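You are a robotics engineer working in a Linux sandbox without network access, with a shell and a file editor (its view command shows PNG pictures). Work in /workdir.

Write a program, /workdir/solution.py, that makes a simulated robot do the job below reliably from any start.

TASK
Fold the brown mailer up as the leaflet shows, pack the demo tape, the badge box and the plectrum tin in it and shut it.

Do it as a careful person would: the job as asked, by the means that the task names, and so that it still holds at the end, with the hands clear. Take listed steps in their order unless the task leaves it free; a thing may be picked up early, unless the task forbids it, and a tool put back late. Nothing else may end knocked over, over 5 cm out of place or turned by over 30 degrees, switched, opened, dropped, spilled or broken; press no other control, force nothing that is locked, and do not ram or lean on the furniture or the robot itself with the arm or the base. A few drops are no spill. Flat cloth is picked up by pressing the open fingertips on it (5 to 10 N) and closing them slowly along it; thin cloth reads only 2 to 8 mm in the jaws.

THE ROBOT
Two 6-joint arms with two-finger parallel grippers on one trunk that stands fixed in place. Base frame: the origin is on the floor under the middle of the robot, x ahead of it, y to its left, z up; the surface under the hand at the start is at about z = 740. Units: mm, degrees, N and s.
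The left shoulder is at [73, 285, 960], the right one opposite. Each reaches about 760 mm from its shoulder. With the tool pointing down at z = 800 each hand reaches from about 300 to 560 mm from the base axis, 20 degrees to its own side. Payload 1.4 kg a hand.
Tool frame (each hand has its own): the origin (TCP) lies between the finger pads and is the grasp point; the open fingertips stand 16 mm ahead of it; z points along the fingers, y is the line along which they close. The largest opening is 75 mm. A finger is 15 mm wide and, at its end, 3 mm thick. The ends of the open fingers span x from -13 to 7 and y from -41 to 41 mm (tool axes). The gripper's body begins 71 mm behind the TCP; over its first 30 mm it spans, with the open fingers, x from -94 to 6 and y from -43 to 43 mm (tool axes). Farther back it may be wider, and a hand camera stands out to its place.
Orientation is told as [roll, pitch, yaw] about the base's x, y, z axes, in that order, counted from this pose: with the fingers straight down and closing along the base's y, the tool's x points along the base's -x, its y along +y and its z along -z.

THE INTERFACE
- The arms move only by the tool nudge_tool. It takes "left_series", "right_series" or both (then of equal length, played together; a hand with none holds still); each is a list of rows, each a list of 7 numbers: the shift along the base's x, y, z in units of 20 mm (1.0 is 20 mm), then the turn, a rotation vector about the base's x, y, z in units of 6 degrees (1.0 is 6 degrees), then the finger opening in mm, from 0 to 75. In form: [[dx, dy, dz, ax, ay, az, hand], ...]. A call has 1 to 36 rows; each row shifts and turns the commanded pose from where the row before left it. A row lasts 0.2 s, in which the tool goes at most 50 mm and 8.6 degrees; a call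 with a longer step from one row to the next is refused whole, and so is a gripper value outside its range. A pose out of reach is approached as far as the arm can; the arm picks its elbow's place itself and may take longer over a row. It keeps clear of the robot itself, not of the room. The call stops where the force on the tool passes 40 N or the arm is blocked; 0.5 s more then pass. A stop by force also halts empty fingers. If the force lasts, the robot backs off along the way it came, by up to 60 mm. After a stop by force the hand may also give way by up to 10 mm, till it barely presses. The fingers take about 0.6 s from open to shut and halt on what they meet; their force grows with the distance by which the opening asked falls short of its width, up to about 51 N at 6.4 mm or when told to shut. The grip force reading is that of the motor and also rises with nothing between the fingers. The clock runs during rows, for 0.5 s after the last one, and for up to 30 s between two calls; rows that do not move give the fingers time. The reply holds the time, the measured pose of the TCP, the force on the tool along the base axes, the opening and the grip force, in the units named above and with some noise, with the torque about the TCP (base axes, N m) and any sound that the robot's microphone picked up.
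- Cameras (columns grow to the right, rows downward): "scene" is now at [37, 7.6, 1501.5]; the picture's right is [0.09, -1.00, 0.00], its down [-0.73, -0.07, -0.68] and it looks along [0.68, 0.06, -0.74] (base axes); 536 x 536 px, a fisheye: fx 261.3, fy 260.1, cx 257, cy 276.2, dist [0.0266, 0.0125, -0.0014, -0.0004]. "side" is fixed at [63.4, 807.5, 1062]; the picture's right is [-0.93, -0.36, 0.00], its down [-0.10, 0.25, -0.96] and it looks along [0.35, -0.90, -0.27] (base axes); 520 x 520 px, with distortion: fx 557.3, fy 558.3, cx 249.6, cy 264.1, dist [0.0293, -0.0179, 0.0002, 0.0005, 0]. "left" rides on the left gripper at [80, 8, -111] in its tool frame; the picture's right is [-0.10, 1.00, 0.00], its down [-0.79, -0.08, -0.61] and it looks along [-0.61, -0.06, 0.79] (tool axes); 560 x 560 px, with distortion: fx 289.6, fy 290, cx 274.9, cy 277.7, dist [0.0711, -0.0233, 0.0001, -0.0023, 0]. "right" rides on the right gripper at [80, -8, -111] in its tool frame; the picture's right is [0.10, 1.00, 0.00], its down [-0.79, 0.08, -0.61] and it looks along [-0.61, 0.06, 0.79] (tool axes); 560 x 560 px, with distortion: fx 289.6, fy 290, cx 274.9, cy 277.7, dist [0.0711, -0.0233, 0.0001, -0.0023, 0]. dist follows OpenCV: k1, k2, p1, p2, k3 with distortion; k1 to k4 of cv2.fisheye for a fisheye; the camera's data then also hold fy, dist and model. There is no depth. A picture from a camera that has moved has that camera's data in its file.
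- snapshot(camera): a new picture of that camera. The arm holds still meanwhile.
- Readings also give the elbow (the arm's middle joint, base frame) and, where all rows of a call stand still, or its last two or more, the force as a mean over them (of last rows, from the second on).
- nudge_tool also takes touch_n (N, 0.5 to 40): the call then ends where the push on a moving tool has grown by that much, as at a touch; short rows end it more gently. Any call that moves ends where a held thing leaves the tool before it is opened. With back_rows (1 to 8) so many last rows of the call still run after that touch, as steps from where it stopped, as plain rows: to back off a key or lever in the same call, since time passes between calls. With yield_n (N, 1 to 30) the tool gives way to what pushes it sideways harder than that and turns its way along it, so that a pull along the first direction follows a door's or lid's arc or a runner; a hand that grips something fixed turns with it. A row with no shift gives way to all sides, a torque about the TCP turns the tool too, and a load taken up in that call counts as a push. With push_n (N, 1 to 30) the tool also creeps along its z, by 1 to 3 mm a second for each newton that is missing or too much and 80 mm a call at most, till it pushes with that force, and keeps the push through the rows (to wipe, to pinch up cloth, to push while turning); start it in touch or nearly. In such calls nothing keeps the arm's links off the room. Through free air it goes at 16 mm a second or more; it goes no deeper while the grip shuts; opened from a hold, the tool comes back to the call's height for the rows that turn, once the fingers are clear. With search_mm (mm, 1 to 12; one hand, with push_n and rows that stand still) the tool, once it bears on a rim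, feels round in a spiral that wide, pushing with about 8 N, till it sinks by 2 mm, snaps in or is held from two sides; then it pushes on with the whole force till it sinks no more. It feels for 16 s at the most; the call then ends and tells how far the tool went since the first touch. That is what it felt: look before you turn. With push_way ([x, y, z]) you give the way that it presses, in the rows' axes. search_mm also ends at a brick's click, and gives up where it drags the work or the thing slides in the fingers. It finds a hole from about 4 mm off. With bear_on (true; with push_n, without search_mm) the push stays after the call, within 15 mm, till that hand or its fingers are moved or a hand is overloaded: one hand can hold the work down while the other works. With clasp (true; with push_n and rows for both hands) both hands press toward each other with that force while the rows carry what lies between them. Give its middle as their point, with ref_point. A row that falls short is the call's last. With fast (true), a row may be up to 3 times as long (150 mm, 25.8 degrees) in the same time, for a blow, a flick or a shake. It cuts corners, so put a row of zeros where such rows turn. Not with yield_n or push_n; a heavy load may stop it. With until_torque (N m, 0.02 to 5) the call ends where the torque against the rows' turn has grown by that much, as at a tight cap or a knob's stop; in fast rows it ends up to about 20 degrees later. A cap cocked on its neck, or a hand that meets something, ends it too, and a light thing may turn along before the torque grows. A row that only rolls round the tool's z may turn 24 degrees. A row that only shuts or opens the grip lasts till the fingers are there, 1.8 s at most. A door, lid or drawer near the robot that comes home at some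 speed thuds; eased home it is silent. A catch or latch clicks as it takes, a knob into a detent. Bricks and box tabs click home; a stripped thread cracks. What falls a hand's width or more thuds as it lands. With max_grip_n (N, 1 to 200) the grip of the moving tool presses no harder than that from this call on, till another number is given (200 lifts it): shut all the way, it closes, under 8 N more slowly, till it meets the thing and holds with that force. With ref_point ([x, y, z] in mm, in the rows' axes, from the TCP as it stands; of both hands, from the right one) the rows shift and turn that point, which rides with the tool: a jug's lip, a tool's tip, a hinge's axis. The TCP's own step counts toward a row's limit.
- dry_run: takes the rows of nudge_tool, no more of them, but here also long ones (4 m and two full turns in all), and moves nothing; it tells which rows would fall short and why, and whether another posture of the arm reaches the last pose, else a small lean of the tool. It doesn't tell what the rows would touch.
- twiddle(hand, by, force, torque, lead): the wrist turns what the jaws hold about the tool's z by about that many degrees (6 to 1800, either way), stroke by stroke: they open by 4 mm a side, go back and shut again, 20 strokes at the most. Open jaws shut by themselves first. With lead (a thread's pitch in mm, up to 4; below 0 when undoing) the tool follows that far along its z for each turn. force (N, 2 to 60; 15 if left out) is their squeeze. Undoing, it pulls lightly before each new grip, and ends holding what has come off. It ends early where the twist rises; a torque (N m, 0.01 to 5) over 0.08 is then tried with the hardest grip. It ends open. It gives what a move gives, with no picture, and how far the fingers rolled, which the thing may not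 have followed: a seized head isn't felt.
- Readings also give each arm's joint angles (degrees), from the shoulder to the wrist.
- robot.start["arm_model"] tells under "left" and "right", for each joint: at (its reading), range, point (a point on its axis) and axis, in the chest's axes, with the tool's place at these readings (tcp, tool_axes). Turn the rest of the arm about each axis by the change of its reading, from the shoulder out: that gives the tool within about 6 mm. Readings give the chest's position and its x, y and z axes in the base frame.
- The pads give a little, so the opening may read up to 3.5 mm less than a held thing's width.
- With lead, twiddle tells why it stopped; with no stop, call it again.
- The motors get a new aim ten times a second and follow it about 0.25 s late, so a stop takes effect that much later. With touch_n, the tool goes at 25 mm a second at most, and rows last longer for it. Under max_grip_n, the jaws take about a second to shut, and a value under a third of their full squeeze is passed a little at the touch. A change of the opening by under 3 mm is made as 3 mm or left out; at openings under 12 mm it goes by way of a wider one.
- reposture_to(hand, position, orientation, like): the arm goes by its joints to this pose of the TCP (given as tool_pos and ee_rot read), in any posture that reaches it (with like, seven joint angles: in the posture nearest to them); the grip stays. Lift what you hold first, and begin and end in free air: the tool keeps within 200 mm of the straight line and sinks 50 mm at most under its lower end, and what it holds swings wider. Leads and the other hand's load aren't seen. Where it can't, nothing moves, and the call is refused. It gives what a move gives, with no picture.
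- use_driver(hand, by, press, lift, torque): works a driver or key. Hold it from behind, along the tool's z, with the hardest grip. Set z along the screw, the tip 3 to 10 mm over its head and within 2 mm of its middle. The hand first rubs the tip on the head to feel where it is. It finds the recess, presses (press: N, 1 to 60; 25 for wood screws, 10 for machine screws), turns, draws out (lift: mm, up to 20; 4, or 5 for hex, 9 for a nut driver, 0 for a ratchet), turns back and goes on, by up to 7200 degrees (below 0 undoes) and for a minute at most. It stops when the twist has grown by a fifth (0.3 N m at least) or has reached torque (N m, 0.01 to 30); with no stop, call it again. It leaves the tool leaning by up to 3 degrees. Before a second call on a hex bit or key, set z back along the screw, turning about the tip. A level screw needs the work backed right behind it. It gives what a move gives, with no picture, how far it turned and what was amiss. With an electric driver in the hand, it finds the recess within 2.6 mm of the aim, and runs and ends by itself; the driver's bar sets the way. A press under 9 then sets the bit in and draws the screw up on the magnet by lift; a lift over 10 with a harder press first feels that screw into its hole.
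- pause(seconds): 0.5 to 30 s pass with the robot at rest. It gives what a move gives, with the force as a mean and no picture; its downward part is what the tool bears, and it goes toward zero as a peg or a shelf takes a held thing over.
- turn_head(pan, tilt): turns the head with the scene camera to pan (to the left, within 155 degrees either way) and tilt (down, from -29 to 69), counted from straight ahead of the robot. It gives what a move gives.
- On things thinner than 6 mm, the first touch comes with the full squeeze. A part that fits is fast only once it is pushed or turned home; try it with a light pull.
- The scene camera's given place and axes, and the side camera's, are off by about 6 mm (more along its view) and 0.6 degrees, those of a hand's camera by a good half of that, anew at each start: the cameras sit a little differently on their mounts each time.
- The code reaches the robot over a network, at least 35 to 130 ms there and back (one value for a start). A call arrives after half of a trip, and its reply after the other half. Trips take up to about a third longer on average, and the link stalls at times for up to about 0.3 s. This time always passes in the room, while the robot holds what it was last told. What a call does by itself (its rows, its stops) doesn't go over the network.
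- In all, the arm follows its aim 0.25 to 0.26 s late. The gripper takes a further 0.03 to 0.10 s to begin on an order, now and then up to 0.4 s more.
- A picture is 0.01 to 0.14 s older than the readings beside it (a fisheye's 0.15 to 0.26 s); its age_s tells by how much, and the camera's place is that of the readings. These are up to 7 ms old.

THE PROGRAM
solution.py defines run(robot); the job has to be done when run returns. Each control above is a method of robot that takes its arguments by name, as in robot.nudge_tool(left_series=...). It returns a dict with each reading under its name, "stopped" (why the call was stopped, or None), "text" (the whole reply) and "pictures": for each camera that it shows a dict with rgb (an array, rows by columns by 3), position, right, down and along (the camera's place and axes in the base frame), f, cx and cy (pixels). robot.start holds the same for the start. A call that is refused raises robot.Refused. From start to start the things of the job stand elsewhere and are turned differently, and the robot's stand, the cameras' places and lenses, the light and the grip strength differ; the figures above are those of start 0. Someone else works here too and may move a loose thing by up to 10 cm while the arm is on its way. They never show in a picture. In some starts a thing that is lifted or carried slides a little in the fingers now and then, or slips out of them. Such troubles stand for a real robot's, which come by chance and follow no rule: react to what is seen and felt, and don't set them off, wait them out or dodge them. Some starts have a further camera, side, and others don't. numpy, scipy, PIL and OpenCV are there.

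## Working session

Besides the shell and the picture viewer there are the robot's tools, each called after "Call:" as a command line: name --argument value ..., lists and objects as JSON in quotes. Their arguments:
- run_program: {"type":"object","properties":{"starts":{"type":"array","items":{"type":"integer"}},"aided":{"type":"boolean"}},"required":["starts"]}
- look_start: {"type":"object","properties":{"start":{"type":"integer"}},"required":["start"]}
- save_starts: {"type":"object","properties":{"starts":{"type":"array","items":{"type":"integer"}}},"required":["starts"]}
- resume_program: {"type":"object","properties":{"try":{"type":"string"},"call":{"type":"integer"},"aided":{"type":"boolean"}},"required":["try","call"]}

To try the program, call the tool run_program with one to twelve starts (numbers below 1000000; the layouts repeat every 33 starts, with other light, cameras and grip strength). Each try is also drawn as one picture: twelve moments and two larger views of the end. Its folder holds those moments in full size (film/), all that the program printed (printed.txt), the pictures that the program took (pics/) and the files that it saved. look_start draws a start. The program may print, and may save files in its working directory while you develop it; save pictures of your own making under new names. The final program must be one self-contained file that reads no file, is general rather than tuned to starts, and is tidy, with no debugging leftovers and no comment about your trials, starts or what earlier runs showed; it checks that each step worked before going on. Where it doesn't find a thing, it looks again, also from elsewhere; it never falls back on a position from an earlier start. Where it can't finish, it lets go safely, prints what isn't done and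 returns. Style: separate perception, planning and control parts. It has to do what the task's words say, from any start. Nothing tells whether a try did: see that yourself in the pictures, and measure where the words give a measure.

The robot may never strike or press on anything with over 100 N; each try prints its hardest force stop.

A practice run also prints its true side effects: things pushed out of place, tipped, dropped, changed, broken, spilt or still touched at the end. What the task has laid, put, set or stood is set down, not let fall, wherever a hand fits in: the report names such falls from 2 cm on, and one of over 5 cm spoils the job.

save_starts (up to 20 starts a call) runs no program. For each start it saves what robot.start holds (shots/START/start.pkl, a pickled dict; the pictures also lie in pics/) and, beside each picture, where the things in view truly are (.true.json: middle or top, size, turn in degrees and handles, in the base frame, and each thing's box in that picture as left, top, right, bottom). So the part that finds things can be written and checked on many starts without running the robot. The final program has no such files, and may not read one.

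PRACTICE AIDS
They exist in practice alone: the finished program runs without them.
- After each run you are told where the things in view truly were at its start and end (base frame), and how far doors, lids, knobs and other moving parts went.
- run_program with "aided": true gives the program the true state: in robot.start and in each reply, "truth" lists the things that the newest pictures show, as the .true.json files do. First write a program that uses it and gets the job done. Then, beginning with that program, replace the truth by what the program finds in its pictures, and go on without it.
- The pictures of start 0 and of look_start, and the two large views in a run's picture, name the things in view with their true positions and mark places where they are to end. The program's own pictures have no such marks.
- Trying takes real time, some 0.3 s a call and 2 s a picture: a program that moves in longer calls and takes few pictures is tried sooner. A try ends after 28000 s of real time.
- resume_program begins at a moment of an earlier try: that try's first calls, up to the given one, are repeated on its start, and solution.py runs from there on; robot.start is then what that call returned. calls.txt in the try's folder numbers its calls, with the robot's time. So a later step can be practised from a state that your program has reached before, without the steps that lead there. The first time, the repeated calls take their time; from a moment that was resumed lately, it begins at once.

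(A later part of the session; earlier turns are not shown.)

```bash
cd /workdir; cat src/c_plan.py
```

```text
# ======================================================================================
# Planning: free moves, and the strokes that push, fold and carry
# ======================================================================================


@dataclass
class Way:
    """A pose for the fingertips, and how to get there.

    With pad (1 or -1) the pose is that of the finger on this side of the tool's y. On the way the hand comes to
    exert the torque and the force, the latter at the point `at` if that is given. step is in mm a row.
    """
    p: np.ndarray
    R: np.ndarray
    opening: float = None
    force: np.ndarray = field(default_factory=ZERO.copy)
    torque: np.ndarray = field(default_factory=ZERO.copy)
    at: np.ndarray = None
    pad: float = 0
    step: float = 30
    rows: int = None

    def but(self, shift=ZERO, **changes):
        return replace(self, p=self.p + shift, **changes)

    def back(self, distance, **changes):
        return self.but(-distance * self.R[:, 2], **changes)

    def raised(self, height):
        return self.but(max(height - self.p[2], 0) * UP)

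    def centred(self):
        """The same pose, told by the middle between the fingertips."""
        return self.but(-self.pad * self.opening / 2 * self.R[:, 1], pad=0) if self.pad else self


def pad_toward(R, way):
    """Which finger of a tool stands toward this way."""
    return np.sign(R[:, 1] @ way)


def leaning(angle, toward, upright=UP):
    c, n = cos_sin(angle)
    return c * upright + n * toward


def at_ease(hand, p, tilt):
    """The pose at p with the fingers down, tilted away from the shoulder."""
    return Way(vec(*p), rot_z(heading(p - shoulder(hand))) @ rot_y(-tilt) @ TOOL_DOWN)


def leeway(hand, *ways):
    """How freely an arm takes these poses: degrees to a joint's limit, or mm from the hand to the robot's stand.

    Beyond the arm's reach it is less by the mm that are missing.
    """
    def one(p, R):
        q = ARM_ERRORS[hand].readings_for(p, R, 0)
        joints = min((q - JOINT_RANGE[:, 0]).min(), (JOINT_RANGE[:, 1] - q).min())
        if joints < 1.5:
            joints -= np.linalg.norm(ARM_ERRORS[hand].true_pose(q, 0)[0] - p)
        x, _, z, radius = hand_balls(*forward(hand, q), 75).T
        return min(joints, (np.maximum(x - STAND_FRONT, z - STAND_TOP) - radius).min())
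    return min(one(way.centred().p - way.R @ TIP, way.R) for way in ways)


def sight_of(item, way):
    """How well the hand's camera, in this pose, sees a thing: mm past the deck, or degrees inside the frame."""
    eye = way.p + way.R @ EYE
    off_axis = math.degrees(math.acos(min(unit(item.foot - eye) @ way.R @ GAZE, 1)))
    return min(past_deck(eye, item.at(ITEM_POINTS)).min(), 36 - off_axis)


def in_sight(hand, item, look):
    """A pose for looking at a thing, moved ahead and up where the robot's stand is in the way."""
    def rating(way):
        return min(sight_of(item, way), leeway(hand, way))

    shifted = [look.but(vec(ahead, 0, up)) for ahead in (0, 20, 40, 60, 80) for up in (0, 20, 40)]
    return next((way for way in shifted if rating(way) > 8), None) or max(shifted, key=rating)


def stowed(hand):
    """Out of the head camera's view of the table."""
    return at_ease(hand, vec(330, 400 * SIDE[hand], 1100), 30)


def watching(hand):
    """With the hand's camera on the middle of the table."""
    return Way(vec(358, 240 * SIDE[hand], 978), tool_axes(vec(-0.1, 0.78 * SIDE[hand], 0.62), vec(-1, 0, 0)))


def peering(box):
    """With the right hand's camera looking down into the box."""
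    return Way(box.at('base', 40, -30, 190), tool_axes(box.way('base', 0.25, 0, 1), box.way('base', 0.3, -1)))


def searching(hand):
    """Poses from which a hand's camera sees the strip that the stand hides, and then its half of the table."""
    strip = [Way(vec(255, y * SIDE[hand], 855), rot_y(28) @ TOOL_DOWN) for y in (170, 400)]
    spots = [at_ease(hand, vec(x, y * SIDE[hand], 960), tilt) for x, y, tilt in ((400, 480, 5), (440, 180, 10))]
    return strip + [spot.but(R=spot.R @ rot_z(roll)) for spot in spots for roll in (0, 80, -80)]


def calibration_views(hand, centre, count, seed):
    """Varied poses, well above the table, in which the hand's camera looks at a spot; near ones follow each other."""
    random, views = np.random.default_rng(seed), []
    while len(views) < count:
        p = random.uniform((300, -60, 850), (520, 260, 900)) * (1, SIDE[hand], 1)
        lean, camera = (rot_z(angle)[:, 0] for angle in random.uniform(0, 360, 2))
        R = tool_axes(leaning(random.uniform(0, 65), lean), camera)
        eye, sight = p + R @ EYE, R @ GAZE
        if sight[2] > -0.6 or eye[2] < 880 or eye[0] < 200 or (p + R @ (-95, 0, -64))[2] < 840:
            continue
        view, spot = Way(p, R, 75), eye + sight * (TABLE - eye[2]) / sight[2]
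        if np.linalg.norm(spot - centre) < 110 and leeway(hand, view) > 12:
            views.append(view)
    ordered = [stowed(hand)]
    while views:
        distances = [abs(posture(hand, view) - posture(hand, ordered[-1])).max() for view in views]
        ordered.append(views.pop(np.argmin(distances)))
    return ordered[1:]


def posture(hand, way):
    return inverse(hand, way.p - way.R @ TIP, way.R)


def glide(hand, start, end, straight):
    """Poses a row apart, in which the joints turn evenly; with straight the fingertips keep to a line."""
    first, last = posture(hand, start), posture(hand, end)
    count = 1 + int(max(np.linalg.norm(end.p - start.p) / 40, np.linalg.norm(last - first) / 8))
    ways = []
    for share in np.arange(1, count) / count:
        p, R = forward(hand, first + share * (last - first))
        ways.append(Way(start.p + share * (end.p - start.p) if straight else p + R @ TIP, R, rows=1))
    return ways + [Way(end.p, end.R, rows=1)]


PANEL_POINTS = {name: np.vstack([np.argwhere(raster[::9, ::9])[:, ::-1] * 9 - Rim.RASTER, PANELS[name][3]])
                for name, raster in RIM.rasters.items()}
ITEM_POINTS = np.mgrid[-0.5:0.5:9j, -0.5:0.5:5j, 0.3:1:4j].reshape(3, -1).T
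LEAFLET = 675


def mailer_points(mailer):
    frames = {name: mailer.frame(name) for name in PANELS}
    return np.vstack([p + PANEL_POINTS[name] @ R[:, :2].T for name, (R, p) in frames.items()])


class Room:
    """What an arm keeps clear of: the table, the leaflet at its back, the work and the balls of the other arm."""

    def __init__(self, mailers, items, balls):
        points = [*map(mailer_points, mailers), *(item.at(ITEM_POINTS) for item in items)]
        self.work, self.balls = cKDTree(np.vstack([ZERO, *points])), balls

    def clearance(self, hand, way, opening):
        balls = arm_balls(hand, posture(hand, way), opening)
        centres = balls[:, :3]
        gaps = (self.work.query(centres)[0], centres[:, 2] - TABLE,
                np.maximum(LEAFLET - centres[:, 0], centres[:, 2] - 1000),
                (cdist(centres, self.balls[:, :3]) - self.balls[:, 3]).min(1))
        return (np.min(gaps, 0) - balls[:, 3]).min()

    def risk(self, hand, path, opening):
        """Zero for a path that keeps its distance, or at least gains it as it leaves its ends."""
        gaps = np.array([self.clearance(hand, way, opening) for way in path])
        leeways = np.array([leeway(hand, way) for way in path])
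        rows = np.arange(len(path))
        wanted = np.minimum(np.minimum(gaps[0] + 4 * rows, gaps[-1] + 4 * rows[::-1]), 20) - 2
        cramped = np.maximum(min(leeways[0], leeways[-1], 4) - leeways, 0)
        return (np.maximum(wanted - gaps, 0) ** 2).sum() + 100 * cramped.sum()

    def route(self, hand, start, end):
        """Ways that lead through free air from one pose to another."""
        opening = start.opening if end.opening is None else end.opening
        end = end.but(opening=opening).centred()
        aside = at_ease(hand, vec(340, 330 * SIDE[hand], 980), 15)
        detours = [[], *([start.raised(height), end.raised(height)] for height in (860, 930, 1000, 1060)), [aside],
                   [start.raised(930), aside, end.raised(930)], [start.back(60), aside, end.back(60)]]
        best, least = None, np.inf
        for detour, straight in itertools.product(detours, (True, False)):
            knots = [start, *detour, end]
            path = [way for a, b in zip(knots, knots[1:]) for way in glide(hand, a, b, straight)]
            risk = self.risk(hand, [start, *path], max(start.opening, opening))
            if risk < least:
                best, least = path, risk
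            if least == 0:
                break
        best[len(best) // 3].opening = opening
        return best + best[-1:]


def pressing(spot, force):
    """Come down on a spot with shut fingers and hold it down."""
    return [spot.but(100 * UP, opening=0), spot.but(10 * UP), spot.but(step=4), spot.but(force=-force * UP, rows=5)]


def flat_station(side):
    """Where the blank lies while its long walls are folded: its front toward the hand at that side."""
    return 370, -105 * side, -90 + 87 * side


def box_station(x):
    """Where the box stands from then on: its front toward the robot."""
    return x, 0, -90


def offset_from(mailer, station):
    """Distance and turn by which the mailer is off a station."""
    return np.linalg.norm(mailer.pos[:2] - station[:2]), abs(wrap(mailer.yaw - station[2]))


def slid(blank, station, share):
    """The flat blank on its way to a station: it gets there before it has turned all the way."""
    return blank.placed(*blank.toward(station, min(1.6 * share, 1)).pos[:2], blank.toward(station, share).yaw)


class Shove:
    """Two fingertips bear on the flat blank and slide it toward a station."""
    SPOTS = [(0, -88), (0, 180), (0, 262), *((s * x, y) for s in BOX_SIDES for x, y in ((60, -88), (125, 0), (200, 0)))]

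    def __init__(self, blank, station, table_edge):
        self.blank, self.station, self.nearest = blank, station, max(table_edge, 240)
        choices = itertools.product(itertools.permutations(self.SPOTS, 2), (1, 0.7, 0.45, 0.25))
        spots, share = max(choices, key=lambda choice: self.rating(*choice))
        distance, turn = offset_from(slid(blank, station, share), (*blank.pos[:2], blank.yaw))
        shares = np.linspace(0, share, 3 + int(max(distance / 10, turn / 4)))
        tracks = {hand: [self.finger(hand, spot, s) for s in shares] for hand, spot in zip(SIDE, spots)}
        self.approach = {hand: pressing(track[0], 8) for hand, track in tracks.items()}
        self.stages = []
        for stage in np.array_split(np.arange(1, len(shares)), 1 + len(shares) // 7):
            ways = {hand: [track[k].but(force=5 * unit(track[k].p - track[k - 1].p + 1e-6) - 8 * UP, rows=1)
                           for k in stage] for hand, track in tracks.items()}
            self.stages.append((ways, slid(blank, station, shares[stage[-1]])))

    @staticmethod
    def catch_up(ways, lags):
        """Further ways for those fingers that friction has held back a little."""
        return {hand: [ways[hand][-1].but(lag, rows=5)] for hand, lag in lags.items() if 14 < np.linalg.norm(lag) < 35}

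    @staticmethod
    def leave(here):
        return [here.but(force=-8 * UP, rows=2), here.but(15 * UP, step=8), here.but(90 * UP)]

    def finger(self, hand, spot, share):
        p = slid(self.blank, self.station, share).at('base', *spot, CARD / 2)
        return at_ease(hand, p, np.interp(np.linalg.norm((p - shoulder(hand))[:2]), (400, 600), (4, 35)))

    def rating(self, spots, share):
        worst = 20
        for s in (0, share / 2, share):
            a, b = (self.finger(hand, spot, s) for hand, spot in zip(SIDE, spots))
            worst = min(worst, leeway('left', a, a.but(100 * UP)), leeway('right', b, b.but(100 * UP)),
                        (min(a.p[0], b.p[0]) - self.nearest) / 2, (a.p[1] - b.p[1] - 150) / 4)
        return worst + 30 * share + math.dist(*spots) / 40 if worst > 6 else worst - 100


class FrontFold:
    """A pad catches the front wall's cut edge and lifts it; the shut fingers then get under it and fold it over."""
    HEIGHT = 73

    def __init__(self, blank, side, force=19):
        self.blank, self.x = blank, -30 * side
        self.outward, self.camera = blank.way('base', 0, -1), blank.way('base', -side, 0)
        self.hinge = blank.at('base', self.x, -56.5, -CARD / 2)
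        holder = tool_axes(leaning(40, blank.way('base', -0.25 * side, 1)), vec(-1, 0, 0))
        self.hold = pressing(Way(blank.at('base', -self.x, 8, CARD / 2), holder), 22)
        edge, under = self.edge, self.under
        self.approach = [edge(0, 14, height=80, opening=75)]
        self.catch = [edge(0, 14, height=14, step=20), edge(0, 12, height=-1.5, step=5),
                      edge(0, 0, 3, -1.5, height=-1.5, step=6), edge(0, 0, 7, -2, height=-1, rows=2)]
        self.lift = [edge(8.25 * k, 0, 7, min(1.8 * k, 4.5), rows=1) for k in (1, 2, 3, 4)]
        self.lower = [edge(20, 0, 4.9, 2.2, rows=1), edge(8, 0, 2.3, rows=1), edge(8, 16, rows=2)]
        self.start_over = [edge(33, 16, rows=2)]
        self.fold = [[edge(27, 22), under(24, 100, 50, opening=0, rows=6), under(5, 88, 55, step=15),
                      under(7, 62, 55, step=8)],
                     [under(*key, rows=2) for key in ((20, 58, 55, 1), (35, 55, 55, 2.5), (50, 55, 50, 3.5),
                                                      (70, 55, 45, 4), (90, 55, 40, 4))],
                     [under(angle, 55, 38, 4, rows=2) for angle in (110, 130, 145)],
                     [under(152, 55, 38, 12, rows=3), under(157, 55, 38, force, rows=3)]]
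        self.leave = [under(angle, 55, 38, push, rows=2) for angle, push in ((140, 4), (115, 1), (90, 0), (70, 0))]
        self.leave.append(under(70, 100, 38))

    def tool(self, lean):
        return tool_axes(leaning(lean, self.outward), self.camera)

    def edge(self, angle, gap, push=0.0, lift=0.0, height=0.0, **how):
        radial, R = leaning(90 - angle, self.outward), self.tool(10)
        return Way(self.hinge + (self.HEIGHT + gap) * radial + height * UP, R, pad=pad_toward(R, self.outward),
                   force=lift * leaning(-angle, self.outward) - push * radial, **how)

    def under(self, angle, radius, lean, force=0.0, **how):
        wall = self.blank.bent({'front': angle})
        return Way(wall.at('front', self.x, -56.5 - radius, -4), self.tool(lean),
                   force=force * wall.way('front', 0, 0, 1), **how)

    def edge_caught(self, pad):
        """Whether the pad, which now is at this place, has stayed on the edge."""
        return np.linalg.norm(pad - self.hinge) > self.HEIGHT - 13


class BackFold:
    """One hand tips the blank by its front wall so that the other gets a finger under the lid and takes hold of it.

    That hand then folds the back wall over while the first one holds the base down.
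    """

    def __init__(self, mailer, side):
        self.mailer, self.side = mailer, side
        self.hold = pressing(Way(mailer.at('base', 0, -20, CARD / 2), tool_axes(
            leaning(10, mailer.way('base', -1.15 * side, -1)), mailer.way('base', -side, 0))), 22)
< truncated lines 316-500 >
...ion(425)

    def __init__(self, box, side, as_stop):
        """With as_stop the hand stands where the lid, or the lid's wing on this side, comes up against it."""
        self.result, lean = box.placed(*self.STATION), 24 if as_stop and box.angles['wing', side] < 60 else 52
        first, last = (Way(m.at('base', 87.3 * side, -12, 56), side_tool(m, side, 0, lean)) for m in (box, self.result))
        away = 45 * (UP + self.result.way('base', 0, -1))
        self.approach = [first.but(away, opening=45), first.but(step=15)]
        self.take = [first.but(opening=0, rows=3)]
        self.hold = [last.but(step=12), last.but(force=-14 * UP, at=self.result.at('base', 72 * side, 0, 48), rows=5)]
        self.leave = [last.but(rows=3), last.but(opening=45, rows=3), last.but(away)]


def lid_tool(box, side, lid):
    """Orientation that comes at the lid from one side, in its plane."""
    c, n = cos_sin(68)
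    shape = box.bent({'lid': lid})
    return tool_axes(shape.way('lid', side * n, c), shape.way('lid', side * c, -n))


class LidLift:
    """The shut fingers get behind the lid, which lies back, and push it over till it stays nearly upright."""

    def __init__(self, box, side, top):
        R = rot_z(-6 * side) @ lid_tool(box, side, 0)

        def behind(angle, force):
            shape = box.bent({'lid': angle})
            return Way(shape.at('lid', 98 * side, 192, -5), R, force=force * shape.way('lid', 0, 0, 1), rows=2)

        self.approach = [Way(box.at('base', 180 * side, 140, 130), R, 0), Way(box.at('base', 170 * side, 140, 100), R),
                         Way(box.at('base', 98 * side, 140, 100), R)]
        self.push = [behind(-45, 0.5), behind(-30, 1.5), behind(-15, 1.8), behind(2, 1.8), behind(top, 2)]
        self.leave = [behind(top - 12, 1), behind(top - 27, 0)]
        self.leave.append(self.leave[-1].but(box.way('base', 80 * side, 0), rows=None))


class WingFold:
    """One finger swings a wing of the lid forward; the other comes behind the lid, and they squeeze the wing over.

    The lid gives way till it leans on the other hand, at about the angle STOP.
    """
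    STOP = 11

    def __init__(self, box, side):
        lid = box.angles['lid']
        R = lid_tool(box, side, max(lid + 5, -3))
        pad = pad_toward(R, box.way('lid', 0, 0, 1))

        def at(x, z, opening=62, wing=0, force=0.0, give=0, rows=None):
            shape = box.bent({('wing', side): wing, 'lid': lid + give * (self.STOP - lid)})
            return Way(shape.at('lid', x * side, 186, z), R, opening, force * shape.way(('wing', side), 0, 0, 1),
                       pad=pad, rows=rows)

        if box.angles['wing', side] < 35:
            self.approach = [at(172, -15), at(126, -12)]
            swing = [at(126, 0, 62, 0, 0.5, 0, 2), at(122, 20, 62, 25, 1.5, 1, 4), at(111, 35, 62, 50, 2.5, 1, 3),
                     at(95, 40, 62, 70, 3, 0.7, 2), at(79, 39, 62, 88, 3.5, 0.3, 2)]
        else:
            self.approach = [at(172, 34), at(130, 34)]
            swing = [at(79, 36, 62, 88, 1, rows=5)]
        self.fold = [swing, [at(60, 31, 42, 120, 4, rows=4)], [at(52, 17, 21, 150, 3, rows=4)],
                     [at(52, 7, 10, 165, 1.5, rows=3)]]
        self.leave = [at(60, 31, 42, 120, 1, rows=4), at(80, 40, rows=3), at(110, 40), at(172, 40)]


class FlapFold:
    """A hand takes the tuck flap by its faces and bends it forward."""

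    def __init__(self, box, side):
        self.box, self.side = box, side
        grip = self.held(0, 18)
        around = Way(self.held(box.angles['lid'], box.angles['flap']).p, grip.R)
        self.approach = [around.back(55, opening=70), around.but(step=15)]
        self.take = [grip.but(opening=0, rows=5)]
        self.fold = [[self.bend(*key)] for key in ((-8, 50), (-20, 80), (-30, 100), (-40, 116))]
        self.ease = [self.held(-30, 90), self.held(-20, 68)]

    def held(self, lid, flap):
        c, n = cos_sin(31)
        shape = self.box.bent({'lid': lid, 'flap': flap})
        return Way(*shape.pinch('flap', (30 * self.side, 268), (self.side * n, c), (self.side, 0)))

    def bend(self, lid, flap):
        """The grip at these angles, with the load that both creases take there."""
        shape = self.box.bent({'lid': lid, 'flap': flap})
        flap_moment = 0.0035 * min(flap, 20 + 0.344 * flap)
        lid_moment = 0.0037 * max(lid - self.box.angles['lid'], 0.344 * lid - 20)
        return self.held(lid, flap).but(force=(lid_moment - flap_moment) / 0.11 * shape.way('lid', 0, 0, 1),
                                        torque=flap_moment * shape.way('base', 1, 0),
                                        at=shape.at('lid', 20 * self.side, 239))


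class Closing:
    """The open fingers straddle the lid's edge: one curls the flap in behind the front wall, one presses the lid down.

    The other hand bears on the far side wall's top meanwhile, with the notch between its fingertips.
    """

    def __init__(self, box, side):
        self.box, self.side = box, side
        notch = Way(box.at('base', -89 * side, -15, 69), side_tool(box, -side, 55, 45))
        self.hold = [notch.back(60, opening=16), notch.back(14), notch.but(2 * UP, step=5),
                     notch.but(force=-18 * UP, rows=3)]
        self.unhold = [notch.but(rows=2), notch.back(60), notch.back(60).but(box.way('base', -90 * side, 0, 60))]
        self.pad = pad_toward(self.tool(0), box.way('base', 0, -1))
        lid, flap = box.angles['lid'], box.angles['flap']
        on_flap, on_lid = self.on_flap, self.on_lid
        tilt = max(range(14, 45, 5), key=lambda t: min(leeway(HAND_AT[side], on_flap(lid, flap, t, gap=30)), 15))
        self.approach = [on_flap(lid, flap, tilt, gap=30), on_flap(lid, flap, tilt, 0.5, step=8)]
        keys = ((min(lid + 9, 5), flap + 8, tilt - 2), (20, flap + 10, 3), (32, flap + 8, -5), (41, flap + 8))
        self.swing = [[on_flap(*key, down=1.5, step=12)] for key in keys if key[0] > lid]
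        self.tuck = [[on_flap(*key[:2], down=2.2, inward=key[2], rows=3)]
                     for key in ((41, 85, 0.8), (42, 100, 1.7), (45, 114, 2.5), (53, 115, 2.5), (60, 115, 2.5))]
        self.tuck += [[on_lid(68, 17, 51, 3)], [on_lid(76, 5, 54, 3.5)]]
        self.spread = [on_lid(78, 2, 75, 3.5)]
        self.press = [[on_lid(90, 2, 75, 5)], [on_lid(90, 2, 75, 8)]]
        self.leave = [on_lid(90, 2, 75, 0), on_lid(90, 2, 75, 0).but(70 * UP, rows=7)]

    def tool(self, frontward):
        own_side = self.box.way('base', self.side, 0)
        return tool_axes(leaning(28, own_side, leaning(frontward, self.box.way('base', 0, -1))), own_side)

    def contacts(self, lid, flap, gap=0):
        shape, x = self.box.bent({'lid': lid, 'flap': flap}), -12 * self.side
        return shape.at('flap', x, 285, -CARD / 2 - gap), shape.at('lid', x, 193, -CARD / 2)

    def on_flap(self, lid, flap, frontward=None, down=0.0, inward=0.0, gap=0, **how):
        """The front finger on the flap. Without frontward the other one lies on the lid."""
        front, rear = self.contacts(lid, flap, gap)
        opening = 75
        if frontward is None:
            frontward, opening = lid - 90 + flap / 2, min(np.linalg.norm(front - rear), 75)
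        return Way(front, self.tool(frontward), opening, self.box.way('base', 0, inward, -down), pad=self.pad, **how)

    def on_lid(self, lid, frontward, opening, down):
        return Way(self.contacts(lid, 0)[1], self.tool(frontward), opening, -down * UP, pad=-self.pad, rows=3)


@dataclass
class Berth:
    """A thing's place in the box, and the grip in which a hand takes it there."""
    hand: str
    spot: tuple
    yaw: float
    lean: float
    opening: float

    def item(self, name, box):
        return Item(name, box.at('base', *self.spot, CARD / 2), box.yaw + self.yaw)


BERTHS = {BADGE: Berth('right', (29, -16), 90, 15, 58), TIN: Berth('right', (-30, -15), 90, 15, 50),
          TAPE: Berth('left', (0, 31), 0, 18, 27)}


def grip_on(item, turn, lean, cant=0):
    """Fingertip pose on a thing, with the camera and the wrist's lean toward its heading plus turn.

    With cant the shut fingers tip the thing by that angle about its heading.
    """
    toward, tipped = rot_z(item.yaw + turn)[:, 0], rotation(cant * rot_z(item.yaw)[:, 0])
    height = item.size[2] - (22 if item.name == TAPE else 12) + max(abs(lean) - 20, 0) / 8
    return Way(item.foot + height * tipped @ UP, tipped @ tool_axes(leaning(lean, toward), toward))


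class Carry:
    """A thing is looked at, taken, carried low and level, and set down. A canted thing is righted on the way."""

    def __init__(self, hand, item, goal, turn, lean, cant=0):
        self.hand, self.item, self.goal, self.turn, self.lean, self.cant = hand, item, goal, turn, lean, cant
        self.grip, self.place = grip_on(item, turn, lean, cant), grip_on(goal, turn, lean)
        self.width = item.size[0 if turn % 180 else 1]
        along, across, _ = rot_z(item.yaw).T * (item.name == TAPE)
        facing = self.grip.but(-25 * across, R=rotation((30 - cant) * along) @ self.grip.R, opening=75)
        self.looks = [in_sight(hand, item, facing.back(distance)) for distance in (85, 46)]
        self.take = [self.grip.but(30 * UP, step=15), self.grip.but(step=8)]
        self.height, self.pace = (16, 14) if item.name == TAPE else (32, 22)
        self.lift = [self.grip.but(self.height * UP, step=10)]
        self.track = self.level_track(self.place)
        self.lower = [self.place.but(12 * UP, step=15), self.place.but(step=5), self.place.but(force=-UP, rows=2)]
        self.leave = [self.place.but(opening=75, rows=4), self.place.but(80 * UP, step=20)]

    def level_track(self, end):
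        turn = wrap(self.goal.yaw - self.item.yaw)
        return [Way(self.grip.p + share * (end.p - self.grip.p) + self.height * UP,
                    rot_z(share * turn) @ grip_on(self.item, self.turn, self.lean, (1 - share) * self.cant).R,
                    step=self.pace) for share in (1 / 3, 2 / 3, 1)]

    def way_back(self, here):
        """From a place on the way to where the thing stood."""
        path = [*self.lift, *self.track]
        nearest = min(range(len(path)), key=lambda k: np.linalg.norm(path[k].p - here.p))
        return [here.raised(path[nearest].p[2]), *path[nearest::-1], self.grip.but(step=6)]

    def from_place(self, item):
        """The same carry, of the thing as it has been seen from close by."""
        return Carry(self.hand, item, self.goal, self.turn, self.lean, self.cant)

    def leeway(self):
        sight = min(sight_of(self.item, look) for look in self.looks)
        return min(leeway(self.hand, *self.looks, *self.take, *self.track[:3]), sight)


class Packing(Carry):
    """A carry that ends in the box. It comes in over the side wall, in front of the lid's wings."""

    def __init__(self, item, box):
        berth, self.box = BERTHS[item.name], box
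        super().__init__(berth.hand, item, berth.item(item.name, box), 180, berth.lean)
        lane = self.place.but(box.way('base', 0, -20 - berth.spot[1]))
        beside = lane.but(box.way('base', -225 * SIDE[berth.hand] - berth.spot[0], 0))
        self.track = [*self.level_track(beside), beside.but(105 * UP, step=20), lane.but(105 * UP, step=20),
                      self.place.but(92 * UP, step=15)]
        self.leave = [self.place.but(opening=berth.opening, rows=4), self.place.but(110 * UP, step=15)]
        self.exit = [lane.but(130 * UP), beside.but(140 * UP)]

    def from_place(self, item):
        return Packing(item, self.box)


def plan_packing(item, box):
    """The easier way of packing a thing from where it stands, or None. The tape's label stays toward the robot."""
    flips = (0,) if item.name == TAPE else (0, 180)
    plan = max((Packing(replace(item, yaw=item.yaw + flip), box) for flip in flips), key=Carry.leeway)
    return plan if plan.leeway() > 5 else None


def out_of_the_way(item, swept):
    """Whether a thing stands clear of the points that the mailer sweeps, and of where the hands work on it."""
    gap = cKDTree(swept[:, :2]).query(item.at(ITEM_POINTS)[:, :2])[0].min()
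    return gap > 45 and abs(item.foot[1]) > (525 if item.name == TAPE else 450)


def parking_spots(item, others, swept):
    """Places at the table's end from which a thing can be packed later, the nearest first."""
    side, box = SIDE[BERTHS[item.name].hand], Mailer(*WallHold.STATION)
    rows, yaws = ((550,), (-45, -65, -25)) if item.name == TAPE else ((470, 535), (0, -30))
    spots = [Item(item.name, vec(x, y * side, TABLE), yaw) for x in range(355, 540, 36) for y in rows for yaw in yaws]
    spots = [spot for spot in vacant(spots, others) if out_of_the_way(spot, swept) and plan_packing(spot, box)]
    return sorted(spots, key=lambda spot: np.linalg.norm(spot.foot - item.foot))


def stopovers(item, others):
    """Places within easier reach, for a thing that no single carry brings to a parking spot."""
    toward = unit(vec(400, 440 * SIDE[BERTHS[item.name].hand], TABLE) - item.foot)
    return vacant([Item(item.name, item.foot + distance * rot_z(swerve) @ toward, item.yaw)
                   for distance in (110, 60) for swerve in (0, 40, -40)], others)


def drawing_out(item):
    """Shut fingers bear on a low thing that lies partly under the deck, and draw it ahead."""
    tops = item.at(np.array([(x, y, 1) for x in (-0.25, 0.25) for y in (-0.25, 0.25)]))
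    spot = Way(tops[tops[:, 0].argmax()], rot_y(20) @ TOOL_DOWN)
    end = spot.but(vec(240 - item.foot[0], 0, 0))
    return [spot.but(vec(60, 0, 100), opening=0), spot.but(vec(25, 0, 14)), spot.but(8 * UP, step=8),
            spot.but(force=-5 * UP, rows=4), end.but(force=vec(3, 0, -5), step=8), end.but(rows=2), end.but(90 * UP)]


def vacant(spots, others):
    return [spot for spot in spots if all(np.linalg.norm(spot.foot - other.foot) > 92 for other in others)]


def plan_parking(item, spots, room):
    """The easiest carry of a thing to one of the spots, or None."""
    hand, best, best_rating = BERTHS[item.name].hand, None, -np.inf
    turns, flips, cants = ((0, 180), (0,), (0, 11, -11)) if item.name == TAPE else ((0, 90, 180, 270), (0, 180), (0,))
    for cant, turn, lean in itertools.product(cants, turns, (0, 15, -15, 30, -28, 45)):
        grip = grip_on(item, turn, lean, cant)
        if leeway(hand, grip) < 3 or cant and best and not best.cant:
            continue
        crowded = max(4 - room.clearance(hand, grip.but(10 * UP), 75), 0)
        for (rank, spot), flip in itertools.product(enumerate(spots[:6]), flips):
            plan = Carry(hand, item, replace(spot, yaw=spot.yaw + flip), turn, lean, cant)
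            free = min(plan.leeway(), leeway(hand, plan.leave[-1]) + 5)
            rating = min(free, 20) - abs(lean) / 10 - 4 * (turn % 180 > 0) - rank / 2 - 2 * crowded
            if free > 3 and rating > best_rating:
                best, best_rating = plan, rating
    return best
```

```bash
cd /workdir; cat src/d_control.py; cat dev/hook.py; cat lg.sh sm.sh
```

```text
# ======================================================================================
# Control: from ways to rows of commands, and from replies to poses and pictures
# ======================================================================================


class Trouble(Exception):
    """Something did not go as planned."""


@dataclass
class Aim:
    """What an arm is asked for in one row. p and R are the true pose of the TCP, q the readings that give it."""
    p: np.ndarray
    R: np.ndarray
    q: np.ndarray
    flanks: np.ndarray
    opening: float
    load: np.ndarray
    command: tuple


def finger_point(pad, opening):
    return TIP + (0, pad * opening / 2, 0)


class Arm:
    """One arm. Its joints are soft and sticky, so its commands lead the aim by what friction and load take up."""
    FRICTION = vec(0.23, 0.74, 0.5, 0.36, 0.46, 0.36)
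    STIFFNESS = vec(85, 85, 85, 11, 11, 11)

    def __init__(self, hand, start):
        self.hand, self.in_step = hand, True
        self.read(start)
        camera, (p, R) = Camera(start['pictures'][hand]), self.pose
        self.mount, self.axes = (camera.pos - p) @ R, R.T @ camera.R
        self.aim = Aim(p, R, self.q, np.zeros(6), self.width, np.zeros(6), self.pose)
        self.rebase()

    @property
    def errors(self):
        return ARM_ERRORS[self.hand]

    def read(self, reply):
        turn = Rotation.from_euler('xyz', reply[self.hand + '_ee_rot'], degrees=True).as_matrix()
        self.pose = vec(*reply[self.hand + '_tool_pos']), turn @ TOOL_DOWN
        self.q = inverse(self.hand, *self.pose)
        self.width, self.joints = reply[self.hand + '_width'], list(reply[self.hand + '_joint angles'])

    def rebase(self):
        """Take the pose that the arm stands in as its aim, with no load."""
        p, R = self.errors.true_pose(self.q, self.aim.flanks)
        self.aim = replace(self.aim, p=p, R=R, q=self.q, load=np.zeros(6))

    def fell_short(self):
        """The robot's command has stayed behind ours by about as much as the arm has."""
        (p, R), (aimed_p, aimed_R), command = self.pose, forward(self.hand, self.aim.q), self.aim.command
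        self.aim = replace(self.aim, command=(command[0] + p - aimed_p, R @ aimed_R.T @ command[1]))
        self.in_step = False

    def finger(self, pad=0):
        """Where the fingertips, or one of them, truly are."""
        p, R = self.errors.true_pose(self.q, self.aim.flanks)
        return p + R @ finger_point(pad, self.width)

    def here(self):
        return Way(self.aim.p + self.aim.R @ TIP, self.aim.R, self.aim.opening)

    def balls(self):
        balls = arm_balls(self.hand, self.q, self.width)
        balls[:, :3] += self.errors.true_pose(self.q, self.aim.flanks)[0] - self.pose[0]
        return balls

    def shot(self, camera):
        R = camera.R @ self.axes.T
        q = inverse(self.hand, camera.pos - R @ self.mount, R)
        return Shot(self.hand, camera, q, self.aim.flanks, self.mount, self.axes)

    def plan(self, ways):
        """The aims of the rows that lead through these ways."""
        aims, lead = [self.aim], np.zeros(6)
        for way in ways:
            first = aims[-1]
            last_opening = first.opening if way.opening is None else way.opening
            lever = ZERO if way.at is None else way.at - way.p
            last_load = np.r_[way.force, way.torque + np.cross(lever, way.force) / 1000]
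            start, turn = first.p + first.R @ finger_point(way.pad, first.opening), rotvec_of(way.R @ first.R.T)
            count = way.rows or 1 + int(max(np.linalg.norm(way.p - start) / way.step, np.linalg.norm(turn) / 7.5))
            for share in np.arange(1, count + 1) / count:
                opening = first.opening + share * (last_opening - first.opening) if way.pad else last_opening
                point, R = finger_point(way.pad, opening), rotation(share * turn) @ first.R
                p, load = start + share * (way.p - start) - R @ point, first.load + share * (last_load - first.load)
                motion = (self.errors.readings_for(p, R, aims[-1].flanks) - aims[-1].q) / 0.15
                flanks, lead = np.clip(aims[-1].flanks + motion, -1, 1), np.clip(lead + motion, -1, 1)
                q = self.errors.readings_for(p, R, flanks)
                give = np.degrees(joint_torques(self.hand, q, load[:3], load[3:], point) / self.STIFFNESS)
                command = np.clip(q + self.FRICTION * lead + give, JOINT_RANGE[:, 0] + 1.5, JOINT_RANGE[:, 1] - 1.5)
                reached = self.errors.true_pose(np.clip(q, *JOINT_RANGE.T), flanks)[0]
                if np.linalg.norm(reached - p) > 15:
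                    raise Trouble(f'the {self.hand} hand does not reach {np.round(p)}')
                aims.append(Aim(p, R, q, flanks, opening, load, forward(self.hand, command)))
        return aims[1:]

    def in_short_steps(self, aims):
        """These aims with more put between, so that no row is longer than the robot takes."""
        steps, (p, R) = [], self.aim.command
        for aim in aims:
            shift, turn = aim.command[0] - p, rotvec_of(aim.command[1] @ R.T)
            count = 1 + int(max(np.linalg.norm(shift) / 49.5, np.linalg.norm(turn) / 8.55))
            steps += [replace(aim, command=(p + shift * k / count, rotation(turn * k / count) @ R))
                      for k in range(1, count + 1)]
            p, R = aim.command
        return steps

    def rows(self, aims):
        commands = [self.aim.command] + [aim.command for aim in aims]
        return [np.r_[(p - before) / 20, rotvec_of(R @ turned.T) / 6, np.clip(aim.opening, 0, 75)].tolist()
                for (before, turned), (p, R), aim in zip(commands, commands[1:], aims)]


class Body:
    """The robot: both arms, the head's camera and the microphone."""
    MOST_ROWS = 36

    def __init__(self, robot):
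        self.robot = robot
        self.arms = {hand: Arm(hand, robot.start) for hand in SIDE}
        self.head_pose, self.table_edge, self.tints, self.clicks = None, 0, {}, 0

    def call(self, control, **arguments):
        try:
            reply = getattr(self.robot, control)(**arguments)
        except self.robot.Refused as refusal:
            raise Trouble(f'{control} was refused: {refusal}') from None
        self.clicks += reply['text'].count('click')
        if 'left_tool_pos' in reply:
            for arm in self.arms.values():
                arm.read(reply)
        return reply

    def move(self, ways, settle=1, carrying=False, **options):
        """Play the ways of one hand or both, and stand for some rows at the end.

        Card that shifts in the jaws halts a call as if it had left them, and a jolt does so in a hand that bears
        on the work. Unless a thing is carried or the jolts go on, the move is taken up again.
        """
        todo, jolts = {hand: self.arms[hand].plan(series) for hand, series in ways.items()}, 0
        for _ in range(20):
            todo = {hand: self.arms[hand].in_short_steps(aims) for hand, aims in todo.items()}
            length, settle = max(map(len, todo.values())) + settle, 0
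            todo = {hand: aims + aims[-1:] * (length - len(aims)) for hand, aims in todo.items()}
            series = {hand + '_series': self.arms[hand].rows(aims[:self.MOST_ROWS]) for hand, aims in todo.items()}
            resting = {hand: arm.pose for hand, arm in self.arms.items() if hand not in todo}
            reply = self.call('nudge_tool', **series, **options)
            stopped, short = reply['stopped'], re.search(r'out of reach.*?short by ([\d.]+)', reply['text'])
            row = re.search(r'row (\d+)', stopped or (short[0] if short else ''))
            played = min(int(row[1]) if row else self.MOST_ROWS, length)
            for hand, aims in todo.items():
                self.arms[hand].aim = aims[played - 1]
            todo = {hand: aims[played:] for hand, aims in todo.items()}
            if stopped:
                todo = {hand: todo.get(hand) or [arm.aim] for hand, arm in self.arms.items()}
                for hand, arm in self.arms.items():
                    arm.aim, arm.in_step = replace(arm.aim, command=resting.get(hand, arm.pose)), False
                jolt = any(f'{hand} hand): the force' in stopped and arm.aim.load.any()
                           for hand, arm in self.arms.items())
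                jolts += jolt
                if carrying or jolts > 2 or not (jolt or 'held thing' in stopped):
                    break
                continue
            for hand in todo if short else ():
                self.arms[hand].fell_short()
            if short and float(short[1]) > 20:
                break
            if played == length:
                return
        for arm in self.arms.values():
            arm.rebase()
        raise Trouble(stopped or 'a pose is out of reach')

    def get_in_step(self):
        """Rows are steps, and a stop leaves the robot's command some mm off ours. In free air it can be set anew."""
        for hand, arm in self.arms.items():
            if arm.in_step:
                continue
            p, R = arm.aim.command
            angles = Rotation.from_matrix(R @ TOOL_DOWN.T).as_euler('xyz', degrees=True).tolist()
            with suppress(Trouble):
                reply = self.call('reposture_to', hand=hand, position=p.tolist(), orientation=angles, like=arm.joints)
                arm.in_step = not reply['stopped']

    def wait(self, seconds):
        self.call('pause', seconds=seconds)

    def camera(self, name):
        """A new picture, at the pose that the robot gives for its camera."""
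        return Camera(self.call('snapshot', camera=name)['pictures'][name], self.tints.get(name))

    def view(self, name):
        """A new picture, at its camera's true pose and with the arms and the floor masked."""
        camera = self.camera(name)
        if name in self.arms:
            camera = camera.posed(*self.arms[name].errors.camera_pose(self.arms[name].shot(camera)))
        elif self.head_pose:
            camera = camera.posed(*self.head_pose)
        for arm in self.arms.values():
            camera.hide(arm.balls())
        camera.hide_floor(self.table_edge)
        return camera


# ---------------------------------------------------------------- development hook
import pickle,builtins,time,glob,inspect,traceback,types
np.set_printoptions(precision=1,suppress=True,linewidth=200)
_LOG=open('log.txt','w')
def print(*a,**k): builtins.print(*a,**k,file=_LOG,flush=True)
NAMES={'front':'front wall','back':'back wall','lid':'lid','flap':'tuck flap'}
for s_,n_ in ((1,'right'),(-1,'left')):
    for k_,v_ in {'front ear':'front ear','back ear':'back ear','outer':'outer wall','top':'wall top','inner':'inner wall','wing':'lid wing'}.items(): NAMES[k_,s_]=n_+' '+v_
def short(k): return k if isinstance(k,str) else k[0].replace('front ','f').replace('back ','b')+'+-'[k[1]<0]
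I=lambda v:'('+','.join('%.0f'%x for x in v)+')'
FINE=False
CHAOS=0
H=types.SimpleNamespace(n=0,T={},seen=set(),off=np.zeros(3),shown={},clock=0,looks=[],states=[],job=None,text='',t0=time.time(),used=[])
def truth():
    t=H.T['brown mailer']; m=Mailer(t['centre'][0]+H.off[0],t['centre'][1]+H.off[1],t['yaw']+H.off[2],{k:H.T[n]['now'] for k,n in NAMES.items() if n in H.T})
    if t['tilt']>15: m=m.bent({'base':-t['tilt']}); m=m.placed(*(2*m.pos-m.at('base',0,0))[:2],m.yaw)
    return m
def changes():
    if not H.T: return ''
    m=truth(); t=H.T['brown mailer']; a={short(k):round(v,1) if FINE and k in ('back','front') else round(v) for k,v in m.angles.items()}
    a['@']='%d,%d,%d'%(*t['centre'][:2],t['yaw'])+(' T%d'%t['tilt'] if t['tilt'] else '')
    for n in SIZES:
        if n in H.T: u=H.T[n]; a[n[:3]]='%d,%d,%d,%d'%(*u['centre'],u['yaw'])+(',T%d'%u['tilt'] if u['tilt'] else '')
    old,H.shown=H.shown,a
    return ' '.join(f'{k}={v}' for k,v in a.items() if old.get(k,0)!=v)
def caller():
    fs=[f for f in inspect.stack(0) if isinstance(f.frame.f_locals.get('self'),Job) and f.function not in ('play','visit','bear_down','<lambda>','<dictcomp>')]
    if not fs: return ''
    src=SRC[fs[0].lineno-1]; k=re.findall(r'(?:stroke|plan|hold)\.(?!hand)(\w+)',src)
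    return k[-1] if k else fs[0].function
try: SRC=open(__file__).read().split('\n')
except Exception: SRC=['']*5000
_call=Body.call
def call(self,control,**kw):
    r=_call(self,control,**kw); H.n+=1; H.clock=r.get('clock',H.clock)
    for t in r.get('truth',[]): H.T[t['name'].replace('brown mailer ','')]=t
    H.text+=' '.join(l[-100:] for l in r['text'].split('\n') if 'reach' in l or 'heard' in l)+(' <%s>'%r['stopped'][:110] if r['stopped'] else '')
    if 'left_force' in r: H.r=r
    return r
Body.call=call
_move=Body.move
def move(self,ways,*a,**kw):
    H.text=''
    if CHAOS and caller() not in ('pose_both','drag','back_out','look','locate','seen_after','find_bearings'): H.left-=1
    chaos=CHAOS and H.left==0
    if chaos: H.left=-1; share=H.rng.uniform(); ways={h:w[:1+int(share*len(w))] for h,w in ways.items()}
    try:
        _move(self,ways,*a,**kw)
        if chaos:
            for arm in self.arms.values(): arm.rebase()
            raise Trouble('CHAOS in %s %.1f'%(caller(),share))
    finally:
        c=caller(); ch=changes()
        big=any(np.linalg.norm(self.arms[h].finger(w[-1].pad)-w[-1].p)>4.5 for h,w in ways.items()) and H.job.body.head_pose
        if c!='pose_both' and H.job.body.head_pose or ch or H.text or big:
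            m=truth() if H.T else H.job.mailer or Mailer(0,0,0); out=[]
            for h,w in ways.items():
                arm=self.arms[h]; p=arm.finger(w[-1].pad); R=arm.errors.true_pose(arm.q,arm.aim.flanks)[1]
                out.append(f"{h[0]}{I(m.local(p))} F{I(H.r[h+'_force']@m.R)} e{I((p-w[-1].p)@m.R)} r{I(rotvec_of(R@w[-1].R.T)@m.R)} w{arm.width:.1f}")
            print(H.n,c,*(out if c!='pose_both' or big else []),ch,H.text)
Body.move=move
_view=Body.view
def view(self,name):
    cam=_view(self,name); cam.meta=dict(n=H.n,name=name,pos=cam.pos,R=cam.R,tint=cam.tint,balls=np.vstack([a.balls() for a in self.arms.values()])); return cam
Body.view=view
plain=lambda m:(*m.pos[:2],m.yaw,dict(m.angles))
def keep(**k):
    H.looks.append(k); pickle.dump(H.looks,open('looks.pkl','wb'))
_read=read_mailer
def read_mailer(guesses,cameras,ranges,*a,**kw):
    t0=time.process_time(); fit=_read(guesses,cameras,ranges,*a,**kw); f=fit.mailer; c=caller(); line=f'{H.n} {c.upper()} {fit.matched}/{fit.expected}={fit.share:.2f} {time.process_time()-t0:.1f}s'
    if not H.T:
        keep(kind=c,guesses=[plain(g) for g in guesses],ranges=ranges,cams=[k.meta for k in cameras],truth=None,got=plain(f))
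        print(line,I((*f.pos[:2],f.yaw)),*[f'{short(k)}={f.angles[k]:.0f}' for k in ranges]); return fit
    m=truth(); d=(f.pos-m.pos)[:2]; dy=wrap(f.yaw-m.yaw); da={k:f.angles[k]-m.angles[k] for k in PANELS}
    keep(kind=c,guesses=[plain(g) for g in guesses],ranges=ranges,cams=[k.meta for k in cameras],truth=plain(m),got=plain(f))
    bad=np.linalg.norm(d)>7 or abs(dy)>4 or fit.share<FAIR_FIT or any(abs(da[k])>14 for k in ranges if k[0] not in ('top','inner'))
    print(line,'d',I((*d,dy)),*[f'{short(k)}{v:+.0f}' for k,v in da.items() if k in ranges or abs(v)>6],'FIX'*bool(bad and FIX)+'BAD'*bool(bad and not FIX),changes())
    if bad and FIX: fit=Fit(m,fit.cameras,fit.information,100,100)
    return fit
_find=find_item
def find_item(cam,name,near=None,**kw):
    it=_find(cam,name,near,**kw); t=H.T.get(name); keep(kind='item',name=name,cams=[cam.meta],truth=t,off=H.off,near=near)
    if t:
        true=Item(name,vec(t['centre'][0]+H.off[0],t['centre'][1]+H.off[1],TABLE),t['yaw'])
        print(H.n,'ITEM',name,cam.meta['name'],'none' if it is None else I((*(it.foot-true.foot)[:2],wrap(it.yaw-true.yaw,360 if name==TAPE else 180))),changes())
        if it is None and FIX and near is not None and not t['tilt']: it=true; print('FIX')
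    else: print(H.n,'ITEM',name,cam.meta['name'],'none' if it is None else I((*it.foot[:2],it.yaw)))
    return it
_inbox=seen_in_box
def seen_in_box(cam,name,box):
    s=_inbox(cam,name,box); t=H.T.get(name); keep(kind='inbox',name=name,cams=[cam.meta],truth=t,off=H.off,box=plain(box))
    if t:
        m=truth(); l=m.local(vec(*t['centre'])+(*H.off[:2],0)); inside=bool((abs(l[:2])<(84,55)).all()); print(H.n,'INBOX',name,s,I(l),round(wrap(t['yaw']-m.yaw,180)),t['tilt'],'FIX'*(s!=inside and FIX))
        if FIX: s=inside
    else: print(H.n,'INBOX',name,s)
    return s
_cal=calibrate
def calibrate(blank,shots):
    e,b,c=_cal(blank,shots)
    if H.T: H.off=np.zeros(3); m=truth(); H.off=vec(*(b.pos-m.pos)[:2],0)
    print(H.n,'CAL',c,H.off,*[f"{h} {x.terms['zero']} {x.terms['shift']}" for h,x in e.items()]); return e,b,c
def freeze(job,i):
    arms={h:dict(change=np.concatenate(list(a.errors.terms.values()))-ArmErrors.TYPICAL,aim=dict(vars(a.aim)),rest={k:getattr(a,k) for k in ('mount','axes','pose','q','width','in_step')}) for h,a in job.arms.items()}
    H.states.append(dict(n=H.n,clock=H.clock,step=job.steps()[i][0],mailer=job.mailer and plain(job.mailer),items={n:(t.foot,t.yaw) for n,t in job.items.items()},side=job.side,locked=set(job.locked),head=job.body.head_pose,edge=job.body.table_edge,tints=dict(job.body.tints),arms=arms,T=dict(H.T),off=H.off))
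    pickle.dump(H.states,open('steps.pkl','wb'))
def thaw(robot):
    real=robot.start; job=Job(types.SimpleNamespace(start=pickle.load(open('/workdir/shots/0/start.pkl','rb')))); job.body.robot=robot
    f,S=min(((f,s) for f in sorted(glob.glob('/workdir/runs/'+RESUME+'*/steps.pkl')) for s in pickle.load(open(f,'rb'))),key=lambda k:abs(k[1]['clock']-real['clock'])+sum(np.linalg.norm(k[1]['arms'][h]['rest']['pose'][0]-real[h+'_tool_pos']) for h in SIDE))
    job.mailer=Mailer(*S['mailer']); job.items={n:Item(n,*t) for n,t in S['items'].items()}; job.side=S['side']; job.locked=S['locked']; job.body.head_pose=S['head']; job.body.table_edge=S.get('edge',0); job.body.tints=S['tints']
    for h,a in job.arms.items(): d=S['arms'][h]; ARM_ERRORS[h]=ArmErrors(h,d['change']); a.aim=Aim(**d['aim']); vars(a).update(d['rest'])
    H.n,H.T,H.off=S['n'],S['T'],S['off']; print('resumed',f,S['step']); return job,[n for n,_ in job.steps()].index(S['step'])
def run(robot):
    job,first=thaw(robot) if robot.start.get('clock',1)>0 else (Job(robot),0); H.job=job
    try:
        for i,(name,step) in enumerate(job.steps()):
            if i<first: continue
            freeze(job,i); print(f'== {H.n} {name} sim {H.clock:.0f} real {time.time()-H.t0:.0f}'+f' edge {job.body.table_edge}'*(i==1))
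            if name==STOP: break
            if i==first: H.rng=np.random.default_rng(int(abs(robot.start['left_tool_pos'][0]*robot.start['right_tool_pos'][1])))
            H.left=int(H.rng.integers(3,16)) if i>1 and H.rng.uniform()<(CHAOS if name!='shut the lid' else 2*CHAOS) else -1
            step()
        else: print('ALL DONE')
    except Trouble as e: print('GIVING UP',name,e)
    except Exception: print('CRASH',traceback.format_exc())
    job.stand_clear(); job.body.view('scene'); H.shown={}; print('END',changes(),f'sim {H.clock:.0f} real {time.time()-H.t0:.0f}')
# usage: sh lg.sh run start 'from pattern' [lines]
sed -n "/$3/,\$p" /workdir/runs/$1_start$2/log.txt | sed -E 's/ (fear|bear)[+-]\+[0-9]+//g; s/-0([,)])/0\1/g; s/; the commanded pose.*//' | sed -E "s/ (dem|bad|ple)=[-0-9,T]+/${5:+&}/g" | cut -c1-170 | head -${4:-40}
# usage: sh sm.sh run
for d in /workdir/runs/$1_start*; do echo "--- ${d##*/}"; awk '/^==/{s=$2" "$3" "$4" "$5" "$6} /Starting|GIVING|CRASH|FIX|BAD|ALL DONE/{print "["s"]",substr($0,1,120)} /^END/{print}' $d/log.txt | sed -E 's/ (fear|bear|outer)[+-]=90//g; s/; the comm.*//' | cut -c1-230; done
```

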